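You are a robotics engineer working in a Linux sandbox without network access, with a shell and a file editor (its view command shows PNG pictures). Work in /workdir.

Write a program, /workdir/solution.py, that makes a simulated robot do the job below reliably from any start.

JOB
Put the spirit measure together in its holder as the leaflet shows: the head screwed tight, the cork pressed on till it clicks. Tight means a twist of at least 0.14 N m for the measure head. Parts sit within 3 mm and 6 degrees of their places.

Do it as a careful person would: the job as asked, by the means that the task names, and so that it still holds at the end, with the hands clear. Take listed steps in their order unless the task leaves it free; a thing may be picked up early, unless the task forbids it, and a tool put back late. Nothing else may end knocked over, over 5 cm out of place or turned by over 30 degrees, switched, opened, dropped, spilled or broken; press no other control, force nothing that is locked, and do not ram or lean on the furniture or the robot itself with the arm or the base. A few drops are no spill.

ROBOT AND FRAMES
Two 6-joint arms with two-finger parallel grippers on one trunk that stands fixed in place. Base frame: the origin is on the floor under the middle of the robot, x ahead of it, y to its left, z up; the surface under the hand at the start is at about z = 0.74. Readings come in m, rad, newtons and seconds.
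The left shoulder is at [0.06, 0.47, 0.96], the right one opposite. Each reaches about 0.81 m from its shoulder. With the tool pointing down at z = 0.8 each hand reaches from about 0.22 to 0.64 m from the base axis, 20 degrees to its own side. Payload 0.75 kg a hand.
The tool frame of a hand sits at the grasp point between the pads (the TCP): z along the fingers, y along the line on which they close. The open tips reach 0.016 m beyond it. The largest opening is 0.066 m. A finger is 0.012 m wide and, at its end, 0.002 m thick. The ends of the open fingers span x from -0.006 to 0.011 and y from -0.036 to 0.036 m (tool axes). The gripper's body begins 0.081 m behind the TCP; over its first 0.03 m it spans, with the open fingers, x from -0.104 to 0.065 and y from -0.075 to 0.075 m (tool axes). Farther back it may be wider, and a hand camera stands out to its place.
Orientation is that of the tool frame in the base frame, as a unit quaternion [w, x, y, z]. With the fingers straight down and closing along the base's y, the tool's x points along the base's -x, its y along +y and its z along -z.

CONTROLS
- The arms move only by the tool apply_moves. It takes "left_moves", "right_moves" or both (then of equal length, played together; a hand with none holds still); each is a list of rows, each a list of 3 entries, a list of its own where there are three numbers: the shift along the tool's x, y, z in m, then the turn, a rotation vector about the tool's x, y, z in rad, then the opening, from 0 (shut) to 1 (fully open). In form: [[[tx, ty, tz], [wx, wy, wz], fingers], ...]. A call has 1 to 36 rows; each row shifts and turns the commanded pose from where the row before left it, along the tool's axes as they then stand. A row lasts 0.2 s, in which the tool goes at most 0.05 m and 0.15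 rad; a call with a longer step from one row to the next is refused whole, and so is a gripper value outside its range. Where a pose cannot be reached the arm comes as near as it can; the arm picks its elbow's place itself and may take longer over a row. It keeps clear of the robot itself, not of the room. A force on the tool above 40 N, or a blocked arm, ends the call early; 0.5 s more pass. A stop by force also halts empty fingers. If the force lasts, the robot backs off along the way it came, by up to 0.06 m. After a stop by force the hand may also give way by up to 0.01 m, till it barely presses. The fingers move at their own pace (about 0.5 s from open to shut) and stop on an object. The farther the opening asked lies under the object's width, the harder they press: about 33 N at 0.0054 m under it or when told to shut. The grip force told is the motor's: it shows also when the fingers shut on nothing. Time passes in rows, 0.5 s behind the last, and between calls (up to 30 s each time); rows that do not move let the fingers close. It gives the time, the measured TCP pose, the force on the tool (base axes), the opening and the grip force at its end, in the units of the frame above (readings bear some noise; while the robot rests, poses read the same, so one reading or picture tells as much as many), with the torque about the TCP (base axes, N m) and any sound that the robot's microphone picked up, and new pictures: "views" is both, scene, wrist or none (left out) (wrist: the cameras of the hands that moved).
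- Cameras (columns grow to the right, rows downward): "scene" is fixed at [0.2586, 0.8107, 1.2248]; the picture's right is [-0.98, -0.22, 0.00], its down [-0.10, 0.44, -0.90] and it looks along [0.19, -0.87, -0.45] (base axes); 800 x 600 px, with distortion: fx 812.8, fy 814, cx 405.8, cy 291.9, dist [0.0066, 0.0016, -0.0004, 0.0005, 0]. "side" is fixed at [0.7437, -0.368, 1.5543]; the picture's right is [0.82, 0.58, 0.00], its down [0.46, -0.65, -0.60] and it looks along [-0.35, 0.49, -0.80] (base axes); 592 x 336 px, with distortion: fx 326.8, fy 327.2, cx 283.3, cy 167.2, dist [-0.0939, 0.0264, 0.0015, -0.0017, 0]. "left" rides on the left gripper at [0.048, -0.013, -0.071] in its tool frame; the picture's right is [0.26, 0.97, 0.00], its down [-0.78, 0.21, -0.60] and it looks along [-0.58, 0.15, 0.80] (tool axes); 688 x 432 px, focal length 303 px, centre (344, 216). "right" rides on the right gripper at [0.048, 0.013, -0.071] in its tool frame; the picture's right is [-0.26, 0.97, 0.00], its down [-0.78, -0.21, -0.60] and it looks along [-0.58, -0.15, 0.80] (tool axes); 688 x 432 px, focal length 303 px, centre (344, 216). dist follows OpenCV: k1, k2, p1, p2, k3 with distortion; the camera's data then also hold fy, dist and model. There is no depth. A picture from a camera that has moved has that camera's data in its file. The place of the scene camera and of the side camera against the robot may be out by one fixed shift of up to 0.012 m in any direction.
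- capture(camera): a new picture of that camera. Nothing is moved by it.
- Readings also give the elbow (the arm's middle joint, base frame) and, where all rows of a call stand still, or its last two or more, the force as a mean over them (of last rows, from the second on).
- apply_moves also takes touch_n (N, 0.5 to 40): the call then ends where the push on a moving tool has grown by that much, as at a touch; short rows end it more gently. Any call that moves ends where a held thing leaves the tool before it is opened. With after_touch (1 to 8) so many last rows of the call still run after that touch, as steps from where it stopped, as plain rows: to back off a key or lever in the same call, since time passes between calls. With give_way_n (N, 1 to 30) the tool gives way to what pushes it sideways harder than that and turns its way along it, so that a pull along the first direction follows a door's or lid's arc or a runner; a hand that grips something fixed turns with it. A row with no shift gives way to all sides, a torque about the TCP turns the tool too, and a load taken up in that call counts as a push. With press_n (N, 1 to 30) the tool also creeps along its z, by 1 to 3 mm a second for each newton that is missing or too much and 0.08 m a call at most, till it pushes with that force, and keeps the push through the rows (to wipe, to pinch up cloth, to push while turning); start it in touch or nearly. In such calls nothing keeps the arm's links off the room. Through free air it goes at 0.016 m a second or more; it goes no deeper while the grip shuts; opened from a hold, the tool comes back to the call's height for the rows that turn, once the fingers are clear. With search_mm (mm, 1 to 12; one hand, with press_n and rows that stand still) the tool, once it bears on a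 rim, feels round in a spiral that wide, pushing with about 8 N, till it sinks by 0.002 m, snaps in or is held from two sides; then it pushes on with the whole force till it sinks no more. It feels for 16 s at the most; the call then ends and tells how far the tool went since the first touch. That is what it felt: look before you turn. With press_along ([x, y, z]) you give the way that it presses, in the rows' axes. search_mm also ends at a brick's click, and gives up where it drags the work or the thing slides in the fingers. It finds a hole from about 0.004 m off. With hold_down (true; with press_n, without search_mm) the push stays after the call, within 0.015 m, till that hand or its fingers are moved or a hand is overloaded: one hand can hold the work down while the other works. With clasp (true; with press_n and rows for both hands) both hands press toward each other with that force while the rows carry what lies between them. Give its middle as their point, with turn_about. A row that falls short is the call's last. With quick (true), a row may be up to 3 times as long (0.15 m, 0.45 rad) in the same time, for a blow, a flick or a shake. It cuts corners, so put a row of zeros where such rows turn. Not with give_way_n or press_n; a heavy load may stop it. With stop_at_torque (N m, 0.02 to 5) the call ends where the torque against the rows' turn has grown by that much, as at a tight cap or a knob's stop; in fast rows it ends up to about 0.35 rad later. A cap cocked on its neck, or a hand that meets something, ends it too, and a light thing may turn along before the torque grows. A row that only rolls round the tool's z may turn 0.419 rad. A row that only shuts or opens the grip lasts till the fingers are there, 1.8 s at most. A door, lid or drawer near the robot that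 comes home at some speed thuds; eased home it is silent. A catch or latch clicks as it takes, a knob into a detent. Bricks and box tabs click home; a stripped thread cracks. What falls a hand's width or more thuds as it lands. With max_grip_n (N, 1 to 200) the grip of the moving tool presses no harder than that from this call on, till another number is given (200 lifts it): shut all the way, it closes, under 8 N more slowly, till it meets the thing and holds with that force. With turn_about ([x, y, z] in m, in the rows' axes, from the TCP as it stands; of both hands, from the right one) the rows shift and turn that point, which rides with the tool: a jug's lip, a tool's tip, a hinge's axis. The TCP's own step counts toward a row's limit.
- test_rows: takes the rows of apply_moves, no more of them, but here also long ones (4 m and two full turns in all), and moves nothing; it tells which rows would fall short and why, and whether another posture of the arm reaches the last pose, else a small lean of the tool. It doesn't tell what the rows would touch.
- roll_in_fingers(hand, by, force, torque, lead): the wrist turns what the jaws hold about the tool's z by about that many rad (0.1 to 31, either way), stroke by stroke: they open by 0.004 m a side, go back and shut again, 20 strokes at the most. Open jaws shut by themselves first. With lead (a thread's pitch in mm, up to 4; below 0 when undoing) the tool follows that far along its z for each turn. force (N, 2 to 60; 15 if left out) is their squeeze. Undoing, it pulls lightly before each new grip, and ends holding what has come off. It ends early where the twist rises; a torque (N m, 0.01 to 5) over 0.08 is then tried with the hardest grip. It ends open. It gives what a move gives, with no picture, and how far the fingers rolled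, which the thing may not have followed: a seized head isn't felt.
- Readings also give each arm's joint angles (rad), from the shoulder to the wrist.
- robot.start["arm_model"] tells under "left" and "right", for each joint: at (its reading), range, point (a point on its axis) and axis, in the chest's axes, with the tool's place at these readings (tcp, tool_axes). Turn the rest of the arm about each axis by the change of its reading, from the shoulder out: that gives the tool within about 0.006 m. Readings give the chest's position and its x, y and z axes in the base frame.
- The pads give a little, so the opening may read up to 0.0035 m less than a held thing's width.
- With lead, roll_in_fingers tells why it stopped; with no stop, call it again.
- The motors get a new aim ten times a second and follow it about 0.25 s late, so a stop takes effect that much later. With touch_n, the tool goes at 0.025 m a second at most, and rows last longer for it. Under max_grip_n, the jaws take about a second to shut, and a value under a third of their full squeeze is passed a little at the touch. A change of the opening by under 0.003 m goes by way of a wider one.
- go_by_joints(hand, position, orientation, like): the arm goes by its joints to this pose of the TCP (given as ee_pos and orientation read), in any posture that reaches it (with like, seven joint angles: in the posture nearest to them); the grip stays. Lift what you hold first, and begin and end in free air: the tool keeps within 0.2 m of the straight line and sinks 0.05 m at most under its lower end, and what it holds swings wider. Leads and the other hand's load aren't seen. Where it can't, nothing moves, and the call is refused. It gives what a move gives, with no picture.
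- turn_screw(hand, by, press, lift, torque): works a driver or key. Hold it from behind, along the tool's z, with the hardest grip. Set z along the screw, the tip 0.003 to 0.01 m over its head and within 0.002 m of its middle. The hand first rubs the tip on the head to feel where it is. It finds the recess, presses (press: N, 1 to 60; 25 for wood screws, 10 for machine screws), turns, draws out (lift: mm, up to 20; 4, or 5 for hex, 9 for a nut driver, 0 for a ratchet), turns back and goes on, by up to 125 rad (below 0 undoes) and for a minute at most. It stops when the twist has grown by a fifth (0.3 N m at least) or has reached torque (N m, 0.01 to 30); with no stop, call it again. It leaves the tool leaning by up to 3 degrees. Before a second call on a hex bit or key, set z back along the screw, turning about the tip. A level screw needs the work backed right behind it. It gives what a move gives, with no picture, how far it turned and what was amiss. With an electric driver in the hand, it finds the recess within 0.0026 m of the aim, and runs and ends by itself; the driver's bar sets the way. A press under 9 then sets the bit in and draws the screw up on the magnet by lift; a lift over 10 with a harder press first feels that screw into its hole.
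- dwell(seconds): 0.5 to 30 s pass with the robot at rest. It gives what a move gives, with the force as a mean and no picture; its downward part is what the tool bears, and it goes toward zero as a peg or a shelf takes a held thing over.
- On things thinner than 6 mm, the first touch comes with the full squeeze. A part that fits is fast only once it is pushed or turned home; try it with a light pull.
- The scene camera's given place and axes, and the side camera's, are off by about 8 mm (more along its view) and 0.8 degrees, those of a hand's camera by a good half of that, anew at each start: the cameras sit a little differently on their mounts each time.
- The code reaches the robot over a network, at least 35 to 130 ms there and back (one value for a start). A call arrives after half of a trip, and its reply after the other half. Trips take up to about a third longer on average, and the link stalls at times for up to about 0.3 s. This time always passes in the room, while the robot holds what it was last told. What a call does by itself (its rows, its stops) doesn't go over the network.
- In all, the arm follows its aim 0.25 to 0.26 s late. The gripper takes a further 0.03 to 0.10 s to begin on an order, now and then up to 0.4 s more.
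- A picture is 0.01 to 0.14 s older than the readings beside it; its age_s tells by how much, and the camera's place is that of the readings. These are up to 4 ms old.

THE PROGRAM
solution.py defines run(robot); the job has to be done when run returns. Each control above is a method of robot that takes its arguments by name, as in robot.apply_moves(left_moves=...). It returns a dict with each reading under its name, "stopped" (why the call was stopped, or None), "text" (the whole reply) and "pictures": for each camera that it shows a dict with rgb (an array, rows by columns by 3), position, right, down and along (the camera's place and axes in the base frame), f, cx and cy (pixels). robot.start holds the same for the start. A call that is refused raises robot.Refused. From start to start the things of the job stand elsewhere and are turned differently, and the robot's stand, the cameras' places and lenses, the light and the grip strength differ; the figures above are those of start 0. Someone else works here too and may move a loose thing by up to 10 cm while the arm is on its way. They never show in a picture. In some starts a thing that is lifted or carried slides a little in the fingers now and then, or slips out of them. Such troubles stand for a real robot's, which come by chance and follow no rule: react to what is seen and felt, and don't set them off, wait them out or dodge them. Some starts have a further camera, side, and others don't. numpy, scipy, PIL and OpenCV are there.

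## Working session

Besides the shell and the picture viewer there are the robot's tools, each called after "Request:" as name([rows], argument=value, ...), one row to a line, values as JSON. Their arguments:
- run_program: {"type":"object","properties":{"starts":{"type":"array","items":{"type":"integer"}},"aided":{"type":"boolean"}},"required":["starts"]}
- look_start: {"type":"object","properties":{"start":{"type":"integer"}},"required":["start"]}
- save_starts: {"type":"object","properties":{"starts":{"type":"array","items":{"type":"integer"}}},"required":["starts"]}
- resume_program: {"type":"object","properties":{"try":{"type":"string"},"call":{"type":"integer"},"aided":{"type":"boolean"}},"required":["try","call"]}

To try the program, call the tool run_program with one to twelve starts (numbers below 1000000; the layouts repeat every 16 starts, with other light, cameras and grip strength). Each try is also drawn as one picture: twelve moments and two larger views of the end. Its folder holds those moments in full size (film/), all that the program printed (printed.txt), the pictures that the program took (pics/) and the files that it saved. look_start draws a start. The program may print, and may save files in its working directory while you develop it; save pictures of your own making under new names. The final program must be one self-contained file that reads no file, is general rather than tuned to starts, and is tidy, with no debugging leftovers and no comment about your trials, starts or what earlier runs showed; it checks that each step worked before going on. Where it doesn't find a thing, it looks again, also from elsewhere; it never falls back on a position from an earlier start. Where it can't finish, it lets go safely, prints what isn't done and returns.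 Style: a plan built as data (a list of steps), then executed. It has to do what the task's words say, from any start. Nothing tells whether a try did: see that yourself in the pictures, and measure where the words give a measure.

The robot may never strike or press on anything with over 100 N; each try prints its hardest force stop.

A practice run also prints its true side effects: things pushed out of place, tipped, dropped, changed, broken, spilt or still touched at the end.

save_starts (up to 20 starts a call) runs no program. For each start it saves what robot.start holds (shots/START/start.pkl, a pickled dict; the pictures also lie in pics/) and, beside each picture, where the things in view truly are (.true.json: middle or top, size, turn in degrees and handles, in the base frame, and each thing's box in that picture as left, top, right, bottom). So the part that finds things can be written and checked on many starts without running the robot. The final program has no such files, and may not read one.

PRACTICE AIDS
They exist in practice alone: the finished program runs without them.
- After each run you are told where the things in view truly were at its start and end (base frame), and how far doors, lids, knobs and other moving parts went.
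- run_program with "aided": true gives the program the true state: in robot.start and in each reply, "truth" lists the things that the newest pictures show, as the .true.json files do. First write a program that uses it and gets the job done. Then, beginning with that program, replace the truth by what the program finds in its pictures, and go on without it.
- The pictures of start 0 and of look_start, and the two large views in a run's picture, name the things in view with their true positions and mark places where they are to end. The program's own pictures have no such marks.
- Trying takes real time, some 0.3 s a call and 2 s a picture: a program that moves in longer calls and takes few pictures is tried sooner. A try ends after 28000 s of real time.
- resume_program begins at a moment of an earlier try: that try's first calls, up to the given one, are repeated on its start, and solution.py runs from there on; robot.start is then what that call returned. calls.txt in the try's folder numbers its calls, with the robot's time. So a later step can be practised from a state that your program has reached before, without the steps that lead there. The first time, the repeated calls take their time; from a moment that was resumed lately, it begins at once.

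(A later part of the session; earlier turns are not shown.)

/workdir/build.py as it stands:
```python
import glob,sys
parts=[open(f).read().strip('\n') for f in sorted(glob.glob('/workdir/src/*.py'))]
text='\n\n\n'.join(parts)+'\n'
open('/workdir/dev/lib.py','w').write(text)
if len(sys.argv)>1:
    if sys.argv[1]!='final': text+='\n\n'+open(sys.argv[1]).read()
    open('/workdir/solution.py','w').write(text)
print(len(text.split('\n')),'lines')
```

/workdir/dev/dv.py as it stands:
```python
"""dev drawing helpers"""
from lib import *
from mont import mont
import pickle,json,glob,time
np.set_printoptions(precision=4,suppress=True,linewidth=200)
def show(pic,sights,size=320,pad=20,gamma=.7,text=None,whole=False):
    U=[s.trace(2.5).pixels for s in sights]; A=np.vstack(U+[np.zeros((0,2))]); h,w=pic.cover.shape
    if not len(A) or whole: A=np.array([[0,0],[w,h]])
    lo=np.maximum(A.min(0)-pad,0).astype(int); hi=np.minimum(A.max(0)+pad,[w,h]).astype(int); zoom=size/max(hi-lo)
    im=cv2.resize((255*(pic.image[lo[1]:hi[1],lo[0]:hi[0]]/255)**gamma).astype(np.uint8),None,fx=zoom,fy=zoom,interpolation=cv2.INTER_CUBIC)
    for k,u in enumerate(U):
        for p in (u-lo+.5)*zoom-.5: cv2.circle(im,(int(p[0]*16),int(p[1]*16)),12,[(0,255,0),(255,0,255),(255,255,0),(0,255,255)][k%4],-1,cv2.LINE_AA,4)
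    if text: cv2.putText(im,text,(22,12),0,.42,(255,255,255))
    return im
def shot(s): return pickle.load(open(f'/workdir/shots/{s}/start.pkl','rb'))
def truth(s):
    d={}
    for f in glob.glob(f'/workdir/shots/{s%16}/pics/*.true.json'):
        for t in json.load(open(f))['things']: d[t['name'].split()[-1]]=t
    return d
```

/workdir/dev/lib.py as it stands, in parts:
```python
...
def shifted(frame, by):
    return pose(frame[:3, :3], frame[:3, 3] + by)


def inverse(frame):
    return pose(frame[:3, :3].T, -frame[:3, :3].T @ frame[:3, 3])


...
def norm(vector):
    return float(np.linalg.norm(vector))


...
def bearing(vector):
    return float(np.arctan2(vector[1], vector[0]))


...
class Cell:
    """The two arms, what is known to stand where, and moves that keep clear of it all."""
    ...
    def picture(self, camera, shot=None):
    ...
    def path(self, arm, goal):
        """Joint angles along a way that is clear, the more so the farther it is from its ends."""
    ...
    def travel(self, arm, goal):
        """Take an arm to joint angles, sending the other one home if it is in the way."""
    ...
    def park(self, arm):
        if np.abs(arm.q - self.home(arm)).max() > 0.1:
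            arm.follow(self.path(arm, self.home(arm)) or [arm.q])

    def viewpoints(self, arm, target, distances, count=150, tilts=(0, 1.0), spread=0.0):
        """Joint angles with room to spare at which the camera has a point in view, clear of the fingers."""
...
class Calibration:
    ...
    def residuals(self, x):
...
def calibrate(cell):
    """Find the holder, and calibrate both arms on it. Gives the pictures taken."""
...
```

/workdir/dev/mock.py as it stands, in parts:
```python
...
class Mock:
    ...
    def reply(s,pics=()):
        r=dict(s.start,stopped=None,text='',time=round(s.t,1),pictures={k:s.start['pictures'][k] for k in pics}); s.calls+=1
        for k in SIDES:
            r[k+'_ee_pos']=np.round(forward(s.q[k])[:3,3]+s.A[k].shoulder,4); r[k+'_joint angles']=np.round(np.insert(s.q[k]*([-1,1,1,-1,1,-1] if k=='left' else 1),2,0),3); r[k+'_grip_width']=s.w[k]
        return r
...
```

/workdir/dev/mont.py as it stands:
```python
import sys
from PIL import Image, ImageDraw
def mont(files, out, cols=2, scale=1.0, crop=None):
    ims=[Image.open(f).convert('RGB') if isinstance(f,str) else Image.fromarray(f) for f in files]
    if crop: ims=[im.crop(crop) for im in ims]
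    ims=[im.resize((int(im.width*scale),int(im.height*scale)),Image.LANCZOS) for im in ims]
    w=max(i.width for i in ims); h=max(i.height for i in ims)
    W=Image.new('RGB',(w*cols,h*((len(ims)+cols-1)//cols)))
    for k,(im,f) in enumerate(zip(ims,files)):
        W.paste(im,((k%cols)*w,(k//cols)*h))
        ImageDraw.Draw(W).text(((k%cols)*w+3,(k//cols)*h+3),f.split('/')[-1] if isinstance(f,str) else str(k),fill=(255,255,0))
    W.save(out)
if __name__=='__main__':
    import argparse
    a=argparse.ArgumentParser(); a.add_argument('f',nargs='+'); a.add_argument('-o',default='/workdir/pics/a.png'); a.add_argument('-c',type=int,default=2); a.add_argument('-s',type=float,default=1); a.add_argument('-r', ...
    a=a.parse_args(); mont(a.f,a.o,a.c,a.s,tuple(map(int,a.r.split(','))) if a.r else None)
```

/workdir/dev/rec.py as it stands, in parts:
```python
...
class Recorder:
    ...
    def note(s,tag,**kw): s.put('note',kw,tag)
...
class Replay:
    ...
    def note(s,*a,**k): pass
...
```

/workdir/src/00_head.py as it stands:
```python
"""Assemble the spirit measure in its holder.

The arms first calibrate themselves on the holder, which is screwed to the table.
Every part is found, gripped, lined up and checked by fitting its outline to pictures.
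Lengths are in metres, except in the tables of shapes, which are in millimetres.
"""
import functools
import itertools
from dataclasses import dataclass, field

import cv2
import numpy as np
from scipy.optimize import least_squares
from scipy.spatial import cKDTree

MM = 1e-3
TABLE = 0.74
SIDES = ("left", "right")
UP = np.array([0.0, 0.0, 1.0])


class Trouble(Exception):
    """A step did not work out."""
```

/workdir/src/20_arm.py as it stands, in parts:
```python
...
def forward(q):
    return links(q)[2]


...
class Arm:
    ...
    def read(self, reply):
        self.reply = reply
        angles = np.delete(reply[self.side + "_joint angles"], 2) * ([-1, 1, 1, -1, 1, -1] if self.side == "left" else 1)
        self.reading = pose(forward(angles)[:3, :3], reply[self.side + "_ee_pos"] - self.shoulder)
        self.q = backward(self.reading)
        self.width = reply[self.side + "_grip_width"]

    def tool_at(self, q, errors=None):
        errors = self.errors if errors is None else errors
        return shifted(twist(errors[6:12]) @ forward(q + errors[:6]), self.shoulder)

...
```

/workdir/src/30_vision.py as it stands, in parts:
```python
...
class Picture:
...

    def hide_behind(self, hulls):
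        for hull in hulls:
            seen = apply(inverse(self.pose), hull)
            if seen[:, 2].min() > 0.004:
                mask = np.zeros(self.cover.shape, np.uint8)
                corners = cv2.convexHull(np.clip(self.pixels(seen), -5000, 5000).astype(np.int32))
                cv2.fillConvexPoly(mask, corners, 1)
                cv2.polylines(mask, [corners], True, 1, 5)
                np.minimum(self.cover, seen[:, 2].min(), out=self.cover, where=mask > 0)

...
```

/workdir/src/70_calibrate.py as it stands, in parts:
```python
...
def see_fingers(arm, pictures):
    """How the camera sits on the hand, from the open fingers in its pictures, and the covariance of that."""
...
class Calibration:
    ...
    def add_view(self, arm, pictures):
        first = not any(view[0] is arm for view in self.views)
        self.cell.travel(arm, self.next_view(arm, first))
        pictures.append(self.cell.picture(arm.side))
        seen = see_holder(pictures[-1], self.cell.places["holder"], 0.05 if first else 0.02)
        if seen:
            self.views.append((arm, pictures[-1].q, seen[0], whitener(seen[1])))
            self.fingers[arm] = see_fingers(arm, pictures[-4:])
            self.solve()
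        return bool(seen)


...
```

View /workdir/pics/a.png

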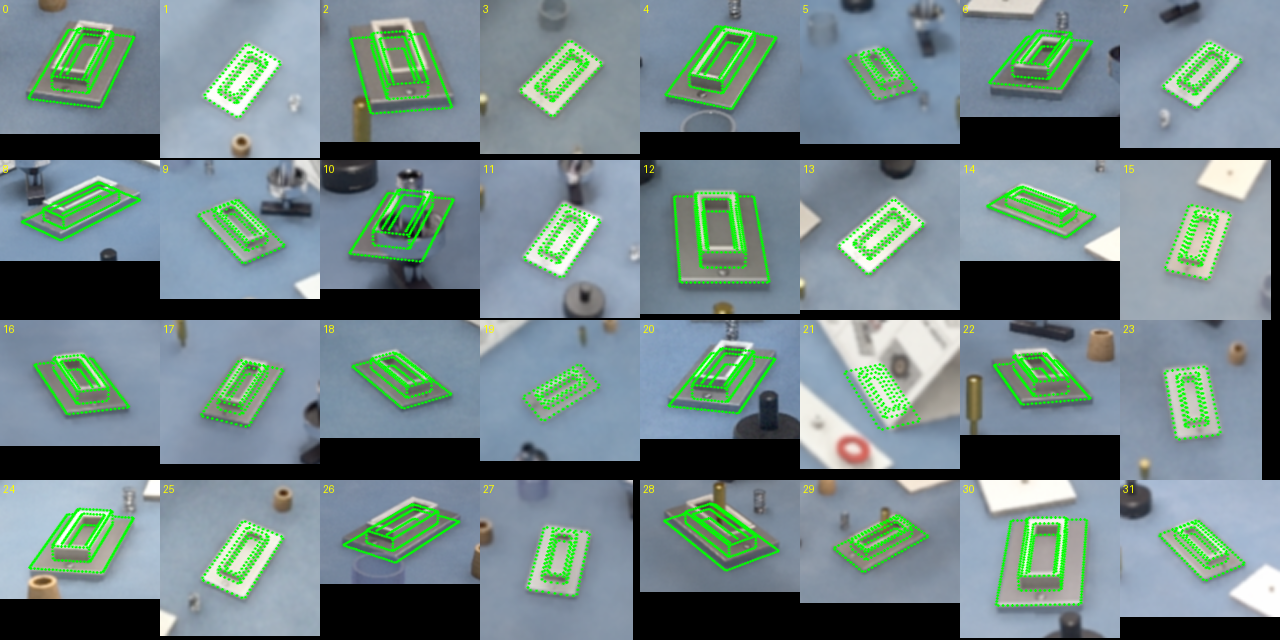

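```bash
cd /workdir && cat > dev/tail1.py <<'E'
import sys,time; sys.path.insert(0,'/workdir/dev')
import rec
np.set_printoptions(precision=4,suppress=True,linewidth=200)
def run(robot):
    t0=time.time(); print('wall',t0)
    robot=rec.Recorder(robot); cell=Cell(robot)
    try:
        pics=calibrate(cell)
        print('scores',[round(p.score,2) for p in pics],[round(a.finger_score,2) for a in cell.arms])
        C=cell.calibration
        x=np.r_[cell.arms[0].errors,cell.arms[1].errors,cell.places['holder'][:2,3],bearing(cell.places['holder'][:3,0])]
        print(x[:36].reshape(-1,6),x[36:]); print('chi',np.linalg.norm(C.residuals(x)[48:].reshape(-1,6),axis=1).round(1))
        robot.note('cal',x=x)
        print('wall',time.time()-t0,'sim',cell.arms[0].reply['time'])
        for arm in cell.arms:
            s=np.sign(arm.shoulder[1]); cell.park(arm.partner)
            for tx,ty in ((.6,.12),(.38,.14),(.4,.34),(.58,.34)):
                q=min(cell.viewpoints(arm,np.array([tx,s*ty,TABLE]),(.28,.34),200,(0,.5)),key=lambda q:np.abs(q-arm.q).max())
                cell.travel(arm,q); cell.picture(arm.side)
        for arm in cell.arms: cell.park(arm)
        cell.picture('scene')
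    except Trouble as e: print('TROUBLE',e)
    print('wall',time.time()-t0,time.time(),'sim',cell.arms[0].reply['time'],'cpu',time.process_time())
E
python build.py dev/tail1.py && cd dev && cat > t3.py <<'E'
from dv import *
import mock,sys,os
sys.path.insert(0,'/workdir'); import solution as S
os.chdir('/tmp')
for s in map(int,sys.argv[1:]):
    m=mock.Mock(s); H={}
    def see(picture,guess,reach):
        H.setdefault(0,guess); picture.score=1
        return inverse(picture.arm.tool_at(picture.q,np.zeros(18))@picture.arm.mount)@H[0],np.diag(S.VIEW_NOISE**2)*2
    S.see_holder=see
    cap=m.capture
    def capture(camera):
        r=cap(camera)
        if camera in SIDES:
            T=shifted(forward(m.q[camera]),m.A[camera].shoulder)@m.A[camera].mount
            r['pictures']={camera:dict(r['pictures'][camera],position=T[:3,3],right=T[:3,0],down=T[:3,1],along=T[:3,2])}
            print(camera,m.q[camera].round(2),T[:3,3].round(2))
        return r
    m.capture=capture
    S.run(m); print(m.calls,m.rows)
E
python t3.py 0 7 9
```

```text
930 lines
wall 1798043340.9686735
left [-0.79  0.75  0.98  0.03  1.32 -0.49] [0.41 0.08 0.96]
left [-0.57  0.71  1.09 -0.06  1.25  0.71] [0.49 0.21 0.95]
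left [-0.6   0.44  1.54 -0.43  1.    0.94] [0.41 0.2  0.95]
left [-1.02  0.55  1.41  0.59  0.79 -1.72] [0.35 0.01 0.95]
left [-1.    0.73  1.01  0.17  1.44 -2.38] [ 0.37 -0.02  0.96]
left [-0.81  0.83  0.83  0.05  1.45 -0.17] [0.41 0.08 0.96]
right [ 0.83  0.85  0.78  0.1   1.2  -0.3 ] [ 0.43 -0.05  0.96]
right [ 1.01  0.79  0.9  -0.29  1.32  0.63] [ 0.35 -0.01  0.96]
right [ 1.04  0.86  0.74 -0.04  1.32 -0.53] [ 0.35 -0.01  0.96]
right [ 0.85  0.67  1.21  0.51  0.75 -0.04] [ 0.37 -0.01  0.95]
right [ 0.82  0.69  1.13  0.4   1.03 -0.93] [ 0.4  -0.07  0.94]
right [ 0.67  0.82  0.93  0.56  1.21 -0.9 ] [ 0.45 -0.1   0.94]
scores [1, 1, 1, 1, 1, 1, 1, 1, 1, 1, 1, 1] [np.float64(0.41), np.float64(0.16)]
[[-0.0006  0.0073  0.0044  0.0021 -0.0019  0.0066]
 [-0.0007 -0.0044  0.0023 -0.0047 -0.0034 -0.0001]
 [ 0.0022 -0.0011 -0.0008 -0.0041 -0.0012 -0.006 ]
 [-0.0064 -0.0113  0.0031 -0.0004  0.0133 -0.0122]
 [ 0.0007  0.0044 -0.0065 -0.0006  0.0083 -0.0016]
 [ 0.0045  0.0007 -0.0055 -0.0093 -0.0097  0.0012]] [0.4893 0.0802 0.0029]
chi [1.9 2.4 3.3 3.  5.5 2.  2.6 6.7 1.2 2.6 2.9 2.7]
wall 11.785362958908081 sim 45.8
left [-0.54  0.2   1.78 -0.1   0.69  0.19] [0.4  0.25 0.99]
left [-0.77  0.05  2.01 -0.06  0.85  0.2 ] [0.28 0.24 0.98]
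left [-0.42 -0.19  2.08  0.01  1.17 -0.15] [0.28 0.35 1.04]
left [-0.27  0.1   1.78  0.01  1.   -0.04] [0.41 0.36 1.03]
right [ 0.46  0.27  1.64  0.21  0.82 -0.48] [ 0.44 -0.27  0.99]
right [ 0.66  0.08  1.89  0.13  1.02 -0.7 ] [ 0.33 -0.27  1.  ]
right [ 0.31 -0.09  2.05  0.03  1.12 -0.48] [ 0.32 -0.4   1.02]
right [ 0.12  0.02  1.91  0.17  0.89 -0.48] [ 0.4  -0.42  1.02]
wall 13.171766519546509 1798043354.1404405 sim 69.0 cpu 13.515661417
48 264
wall 1798043354.1449609
left [-0.86  0.65  1.16  0.03  1.24 -0.5 ] [0.36 0.07 0.96]
left [-0.61  0.85  0.78 -0.04  1.45  1.08] [0.52 0.19 0.96]
left [-0.66  0.38  1.65 -0.45  0.96  0.92] [0.37 0.19 0.95]
left [-1.09  0.49  1.51  0.62  0.77 -1.78] [0.31 0.   0.95]
left [-1.08  0.64  1.15  0.16  1.37 -2.42] [ 0.32 -0.02  0.96]
left [-1.14  0.55  1.44  0.5   0.87 -1.28] [0.28 0.01 0.93]
right [ 0.9   0.8   0.89  0.13  1.21 -0.56] [ 0.39 -0.04  0.95]
right [ 1.24  0.76  1.01 -0.4   0.92  1.27] [0.25 0.09 0.95]
right [ 0.98  0.86  0.75 -0.1   1.46  0.72] [ 0.34 -0.    0.96]
right [ 0.89  0.52  1.47  0.56  0.63 -0.12] [ 0.33 -0.03  0.95]
right [ 0.92  0.91  0.66  0.01  1.37 -0.66] [ 0.41 -0.04  0.96]
right [ 0.68  0.9   0.72  0.21  1.36 -0.49] [ 0.47 -0.11  0.95]
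scores [1, 1, 1, 1, 1, 1, 1, 1, 1, 1, 1, 1] [np.float64(0.77), np.float64(0.87)]
[[ 0.0006  0.0061  0.0033  0.0051 -0.0038  0.0395]
 [-0.0008 -0.0043  0.0034 -0.0035  0.0009  0.0001]
 [ 0.0034 -0.0004 -0.0004 -0.0008  0.0093 -0.0288]
 [-0.0084 -0.012   0.0026  0.0031  0.007  -0.0144]
 [ 0.0008  0.0043 -0.0045 -0.0043  0.0076 -0.0021]
 [ 0.0049 -0.0009 -0.0045 -0.0079 -0.0143  0.0074]] [ 0.4474  0.0668 -0.0223]
chi [3.6 4.5 4.7 3.7 7.6 2.1 3.3 3.6 6.7 1.5 3.7 1.9]
wall 12.91372036933899 sim 50.2
left [-0.54  0.19  1.79 -0.1   0.68  0.15] [0.4  0.25 0.99]
left [-0.77  0.04  2.02 -0.05  0.85  0.16] [0.28 0.24 0.98]
left [-0.43 -0.2   2.08  0.01  1.17 -0.19] [0.28 0.35 1.04]
left [-0.28  0.09  1.78  0.01  0.99 -0.07] [0.41 0.36 1.03]
right [ 0.46  0.26  1.65  0.21  0.82 -0.48] [ 0.43 -0.27  0.99]
right [ 0.67  0.07  1.9   0.13  1.02 -0.69] [ 0.32 -0.26  1.  ]
right [ 0.31 -0.1   2.06  0.03  1.13 -0.48] [ 0.32 -0.39  1.02]
right [ 0.12  0.01  1.92  0.17  0.9  -0.47] [ 0.4  -0.42  1.02]
wall 14.218756914138794 1798043368.3637187 sim 73.2 cpu 27.214696677
48 285
wall 1798043368.3686078
left [-0.86  0.87  0.76  0.    1.39  0.06] [0.4  0.06 0.96]
left [-0.64  0.89  0.7  -0.17  1.54  2.19] [0.55 0.14 0.96]
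left [-0.72  0.6   1.3  -0.41  1.09  0.86] [0.4  0.13 0.94]
left [-1.12  0.72  1.1   0.53  0.91 -1.62] [ 0.32 -0.06  0.95]
left [-0.77  0.79  0.93 -0.02  1.36 -0.35] [0.41 0.09 0.95]
left [-0.87  0.92  0.67 -0.01  1.51  0.97] [0.43 0.08 0.95]
right [ 0.92  0.74  1.01 -0.08  1.19  0.37] [ 0.36 -0.04  0.95]
right [ 0.71  0.85  0.77  0.17  1.42 -1.52] [ 0.5  -0.12  0.96]
right [ 0.91  0.92  0.66 -0.04  1.47 -0.26] [ 0.39 -0.05  0.96]
right [ 0.78  0.41  1.66  0.64  0.58 -0.21] [ 0.34 -0.09  0.95]
right [ 1.21  0.75  1.09 -0.58  0.99  1.33] [0.28 0.06 0.93]
right [ 0.99  0.45  1.6  -0.56  0.85  0.55] [ 0.33 -0.11  0.93]
scores [1, 1, 1, 1, 1, 1, 1, 1, 1, 1, 1, 1] [np.float64(0.14), np.float64(0.12)]
[[ 0.0005  0.001  -0.0009  0.0002 -0.001   0.0095]
 [-0.0002 -0.0018  0.0006  0.0003 -0.0005  0.0001]
 [ 0.0001  0.0002  0.0005  0.0014  0.0044 -0.0086]
 [-0.0031 -0.0028 -0.0015 -0.0007  0.0002 -0.007 ]
 [ 0.0002  0.0018  0.0072 -0.0082  0.0107 -0.0008]
 [-0.002  -0.0039 -0.0007 -0.0113  0.001   0.004 ]] [ 0.4734 -0.0004  0.0178]
chi [0.6 1.4 0.6 0.9 1.2 0.6 2.  5.3 2.8 3.3 2.5 2.7]
wall 10.615219354629517 sim 50.0
left [-0.54  0.2   1.78 -0.1   0.69  0.18] [0.4  0.25 0.99]
left [-0.77  0.04  2.01 -0.05  0.86  0.19] [0.28 0.24 0.98]
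left [-0.43 -0.19  2.08  0.01  1.18 -0.16] [0.28 0.35 1.04]
left [-0.28  0.1   1.78  0.01  1.   -0.04] [0.4  0.36 1.03]
right [ 0.46  0.26  1.68  0.22  0.8  -0.49] [ 0.43 -0.27  0.99]
right [ 0.67  0.07  1.91  0.14  1.   -0.7 ] [ 0.32 -0.27  1.  ]
right [ 0.32 -0.1   2.08  0.03  1.11 -0.48] [ 0.31 -0.39  1.01]
right [ 0.12  0.    1.94  0.18  0.87 -0.48] [ 0.39 -0.42  1.01]
wall 11.8636953830719 1798043380.2323036 sim 72.8 cpu 38.839704724
48 283
```

```bash
cd /workdir && python - <<'E'
p='/workdir/src/00_head.py'; s=open(p).read()
s=s.replace("import functools","import copy\nimport functools"); open(p,'w').write(s)
p='/workdir/src/30_vision.py'; s=open(p).read()
s=s.replace("""    def hide_behind(""","""    def uncovered(self):
        other = copy.copy(self)
        other.cover = np.full_like(self.cover, 9.0)
        return other

    def hide_behind(""")
open(p,'w').write(s)
p='/workdir/src/70_calibrate.py'; s=open(p).read()
s=s.replace("see_fingers(arm, pictures[-4:])","see_fingers(arm, [picture.uncovered() for picture in pictures[-4:]])")
open(p,'w').write(s)
E
python build.py dev/tail1.py && cd dev && python t3.py 3 | grep -A7 scores
```

```text
936 lines
scores [1, 1, 1, 1, 1, 1, 1, 1, 1, 1, 1, 1] [np.float64(0.95), np.float64(0.98)]
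[[ 0.0096  0.0037  0.0265 -0.0091  0.0049  0.014 ]
 [ 0.001  -0.0054 -0.0193 -0.0084 -0.0285  0.0024]
 [ 0.0036  0.005  -0.015  -0.0062 -0.0036 -0.0002]
 [ 0.0007  0.0042 -0.0027 -0.0007 -0.0022  0.0057]
 [-0.001   0.0054 -0.0045  0.0072 -0.0026  0.0002]
 [ 0.0013  0.0037  0.0023  0.008  -0.0021 -0.0041]] [ 0.5257  0.0752 -0.0142]
chi [7.9 6.1 5.7 2.  2.  5.5 1.7 1.1 3.8 4.3 3.  3.1]
```

Request:
run_program(starts=[1,3,9,14])

```text
start 1: the program ran to its end; ended at 83 s after 50 calls; force stops 0; side effects: none; picture: runs/011_start1/film.png
truly, at the start (base frame, m): measure body middle [0.565, 0.283, 0.787], turned 50.0 degrees; measure spring middle [0.614, -0.045, 0.751], turned 178.0 degrees; brass plunger middle [0.486, -0.081, 0.763], turned 76.0 degrees; red seal middle [0.359, -0.185, 0.76], turned -111.0 degrees; clear chamber middle [0.461, 0.096, 0.758], turned -71.0 degrees; measure head middle [0.455, 0.275, 0.765], turned -10.0 degrees; tapered cork middle [0.542, -0.16, 0.752], turned 124.0 degrees; draining board middle [0.381, -0.128, 0.751], turned -111.0 degrees
truly, at the end (base frame, m): measure body middle [0.565, 0.283, 0.787], turned 50.0 degrees; measure spring middle [0.614, -0.045, 0.751], turned 178.0 degrees; brass plunger middle [0.486, -0.081, 0.763], turned 76.0 degrees; red seal middle [0.359, -0.185, 0.76], turned -111.0 degrees; clear chamber middle [0.461, 0.096, 0.758], turned -71.0 degrees; measure head middle [0.455, 0.275, 0.765], turned -10.0 degrees; tapered cork middle [0.542, -0.16, 0.752], turned 124.0 degrees; draining board middle [0.381, -0.128, 0.751], turned -111.0 degrees
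wall 1798043467.418654
scores [np.float64(0.86), np.float64(0.88), np.float64(0.9), np.float64(0.88), np.float64(0.85), np.float64(0.87), np.float64(0.85), np.float64(0.9), np.float64(0.92), np.float64(0.91), np.float64(0.91), np.float64(0.89)] [np.float64(0.95), np.float64(0.95)]
[[-0.0194  0.0373 -0.0122  0.0746 -0.0235 -0.0168]
 [-0.0029  0.0032  0.003  -0.0177 -0.0112 -0.0049]
 [-0.0022  0.0016 -0.0001  0.0043  0.0021  0.0081]
 [-0.0109  0.0223 -0.003   0.0563 -0.0243  0.0665]
 [ 0.0029 -0.0032  0.0031  0.0203  0.0002 -0.0027]
 [ 0.0005  0.0062 -0.0008  0.0012  0.0058 -0.0021]] [ 0.53    0.034  -0.0011]
chi [1.9 1.6 2.1 2.  3.7 2.9 3.4 3.1 3.  0.9 2.9 1.9]
wall 72.51423621177673 sim 55.2
wall 108.12870860099792 1798043575.5473647 sim 83.0 cpu 14.77861586

start 3: the program ran to its end; ended at 82 s after 49 calls; force stops 0; side effects: none; picture: runs/011_start3/film.png
truly, at the start (base frame, m): measure body middle [0.432, 0.109, 0.787], turned -108.0 degrees; measure spring middle [0.538, -0.068, 0.751], turned 67.0 degrees; brass plunger middle [0.438, -0.173, 0.763], turned -84.0 degrees; red seal middle [0.623, -0.265, 0.76], turned -86.0 degrees; clear chamber middle [0.479, 0.424, 0.758], turned -39.0 degrees; measure head middle [0.64, 0.358, 0.765], turned -75.0 degrees; tapered cork middle [0.419, -0.071, 0.752], turned -63.0 degrees; draining board middle [0.619, -0.203, 0.751], turned -86.0 degrees
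truly, at the end (base frame, m): measure body middle [0.363, 0.052, 0.787], turned -109.0 degrees; measure spring middle [0.538, -0.068, 0.751], turned 67.0 degrees; brass plunger middle [0.438, -0.173, 0.763], turned -84.0 degrees; red seal middle [0.623, -0.265, 0.76], turned -86.0 degrees; clear chamber middle [0.479, 0.424, 0.758], turned -39.0 degrees; measure head middle [0.64, 0.358, 0.765], turned -75.0 degrees; tapered cork middle [0.419, -0.071, 0.752], turned -63.0 degrees
wall 1798043465.1357994
scores [np.float64(0.87), np.float64(0.9), np.float64(0.78), np.float64(0.93), np.float64(0.92), np.float64(0.83), np.float64(0.86), np.float64(0.88), np.float64(0.91), np.float64(0.91), np.float64(0.89), np.float64(0.89)] [np.float64(0.95), np.float64(0.95)]
[[ 0.0035  0.0139  0.0028 -0.0162  0.0227  0.0719]
 [-0.0004  0.0024  0.0003 -0.0187 -0.0058  0.0009]
 [ 0.0032  0.0055 -0.0152 -0.0019  0.0004  0.0016]
 [-0.0077  0.0205 -0.0079  0.046   0.0125  0.0469]
 [ 0.0005 -0.0024  0.0113  0.0187  0.0176 -0.002 ]
 [ 0.0008  0.0025  0.0026 -0.0051  0.0034 -0.0012]] [0.5231 0.0326 0.002 ]
chi [2.1 2.2 1.6 1.1 2.7 2.7 3.2 1.9 3.3 3.2 2.9 3. ]
wall 75.2620587348938 sim 56.5
wall 110.25072884559631 1798043575.386529 sim 82.3 cpu 15.382003431

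start 9: the program ran to its end; ended at 78 s after 51 calls; force stops 0; side effects: none; picture: runs/011_start9/film.png
truly, at the start (base frame, m): measure body middle [0.371, 0.145, 0.787], turned 24.0 degrees; measure spring middle [0.372, -0.177, 0.759], turned 157.0 degrees; brass plunger middle [0.538, -0.054, 0.763], turned 91.0 degrees; red seal middle [0.385, -0.262, 0.76], turned -58.0 degrees; clear chamber middle [0.32, 0.312, 0.758], turned 153.0 degrees; measure head middle [0.515, 0.362, 0.765], turned 163.0 degrees; tapered cork middle [0.545, -0.113, 0.752], turned -95.0 degrees; blue tasting glass middle [0.53, -0.97, 0.77], turned -90.0 degrees
truly, at the end (base frame, m): measure body middle [0.371, 0.145, 0.787], turned 24.0 degrees; measure spring middle [0.372, -0.177, 0.759], turned 157.0 degrees; brass plunger middle [0.538, -0.054, 0.763], turned 91.0 degrees; red seal middle [0.385, -0.262, 0.76], turned -58.0 degrees; clear chamber middle [0.32, 0.312, 0.758], turned 153.0 degrees; measure head middle [0.515, 0.362, 0.765], turned 163.0 degrees; tapered cork middle [0.545, -0.113, 0.752], turned -95.0 degrees; draining board middle [0.353, -0.21, 0.751], turned -58.0 degrees
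wall 1798043467.7414172
scores [np.float64(0.84), np.float64(0.88), np.float64(0.83), np.float64(0.86), np.float64(0.67), np.float64(0.87), np.float64(0.82), np.float64(0.88), np.float64(0.88), np.float64(0.79), np.float64(0.81), np.float64(0.91)] [np.float64(0.91), np.float64(0.94)]
[[ 0.01    0.0153 -0.0066 -0.0264 -0.0068 -0.0541]
 [ 0.0002  0.0013  0.0018 -0.011  -0.0033  0.0025]
 [ 0.0023 -0.0017  0.0019  0.0023  0.0043 -0.0006]
 [-0.0076 -0.0018 -0.0113  0.0468 -0.0263 -0.0299]
 [-0.0002 -0.0013  0.0031 -0.0026  0.016  -0.0019]
 [-0.0022 -0.004   0.0021 -0.0042  0.0041 -0.0021]] [0.4831 0.0326 0.0078]
chi [3.1 4.2 2.5 1.2 2.4 1.3 3.4 1.9 1.4 1.9 2.2 3. ]
wall 73.34413051605225 sim 52.5
wall 107.42625546455383 1798043575.167673 sim 78.0 cpu 14.961431008

start 14: the program ran to its end; ended at 72 s after 47 calls; force stops 0; side effects: none; picture: runs/011_start14/film.png
truly, at the start (base frame, m): measure body middle [0.567, -0.02, 0.787], turned -153.0 degrees; measure spring middle [0.535, -0.107, 0.751], turned -6.0 degrees; brass plunger middle [0.477, -0.124, 0.771], turned -176.0 degrees; red seal middle [0.532, -0.388, 0.76], turned -102.0 degrees; clear chamber middle [0.436, 0.139, 0.758], turned 10.0 degrees; measure head middle [0.684, 0.147, 0.765], turned -65.0 degrees; tapered cork middle [0.616, -0.142, 0.752], turned 104.0 degrees; draining board middle [0.545, -0.327, 0.751], turned -102.0 degrees; leaflet middle [0.77, -0.124, 0.873], turned -83.0 degrees
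truly, at the end (base frame, m): measure body middle [0.567, -0.02, 0.787], turned -153.0 degrees; measure spring middle [0.535, -0.107, 0.751], turned -6.0 degrees; brass plunger middle [0.477, -0.124, 0.771], turned -176.0 degrees; red seal middle [0.532, -0.388, 0.76], turned -102.0 degrees; clear chamber middle [0.436, 0.139, 0.758], turned 10.0 degrees; measure head middle [0.684, 0.147, 0.765], turned -65.0 degrees; tapered cork middle [0.616, -0.142, 0.752], turned 104.0 degrees; draining board middle [0.545, -0.327, 0.751], turned -102.0 degrees
wall 1798043466.5036488
scores [np.float64(0.78), np.float64(0.76), np.float64(0.78), np.float64(0.77), np.float64(0.78), np.float64(0.74), np.float64(0.83), np.float64(0.81), np.float64(0.81), np.float64(0.84), np.float64(0.83), np.float64(0.77)] [np.float64(0.95), np.float64(0.93)]
[[-0.0067  0.0187 -0.0007  0.0158  0.0028  0.0074]
 [-0.0013  0.0016  0.0041 -0.0201  0.0074 -0.0017]
 [ 0.005   0.0017  0.0009  0.0065 -0.0001 -0.0041]
 [-0.0069  0.0263 -0.0115  0.0462  0.0368 -0.002 ]
 [ 0.0013 -0.0016  0.0039  0.0117 -0.0061 -0.0017]
 [-0.0017 -0.0032 -0.0137  0.0003 -0.0078  0.0026]] [ 0.472  -0.1178  0.0029]
chi [1.5 2.5 2.4 1.8 2.1 1.5 1.5 3.3 1.7 3.5 1.8 1. ]
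wall 69.1645405292511 sim 48.8
wall 98.48162078857422 1798043564.9852703 sim 71.5 cpu 15.221461554
```

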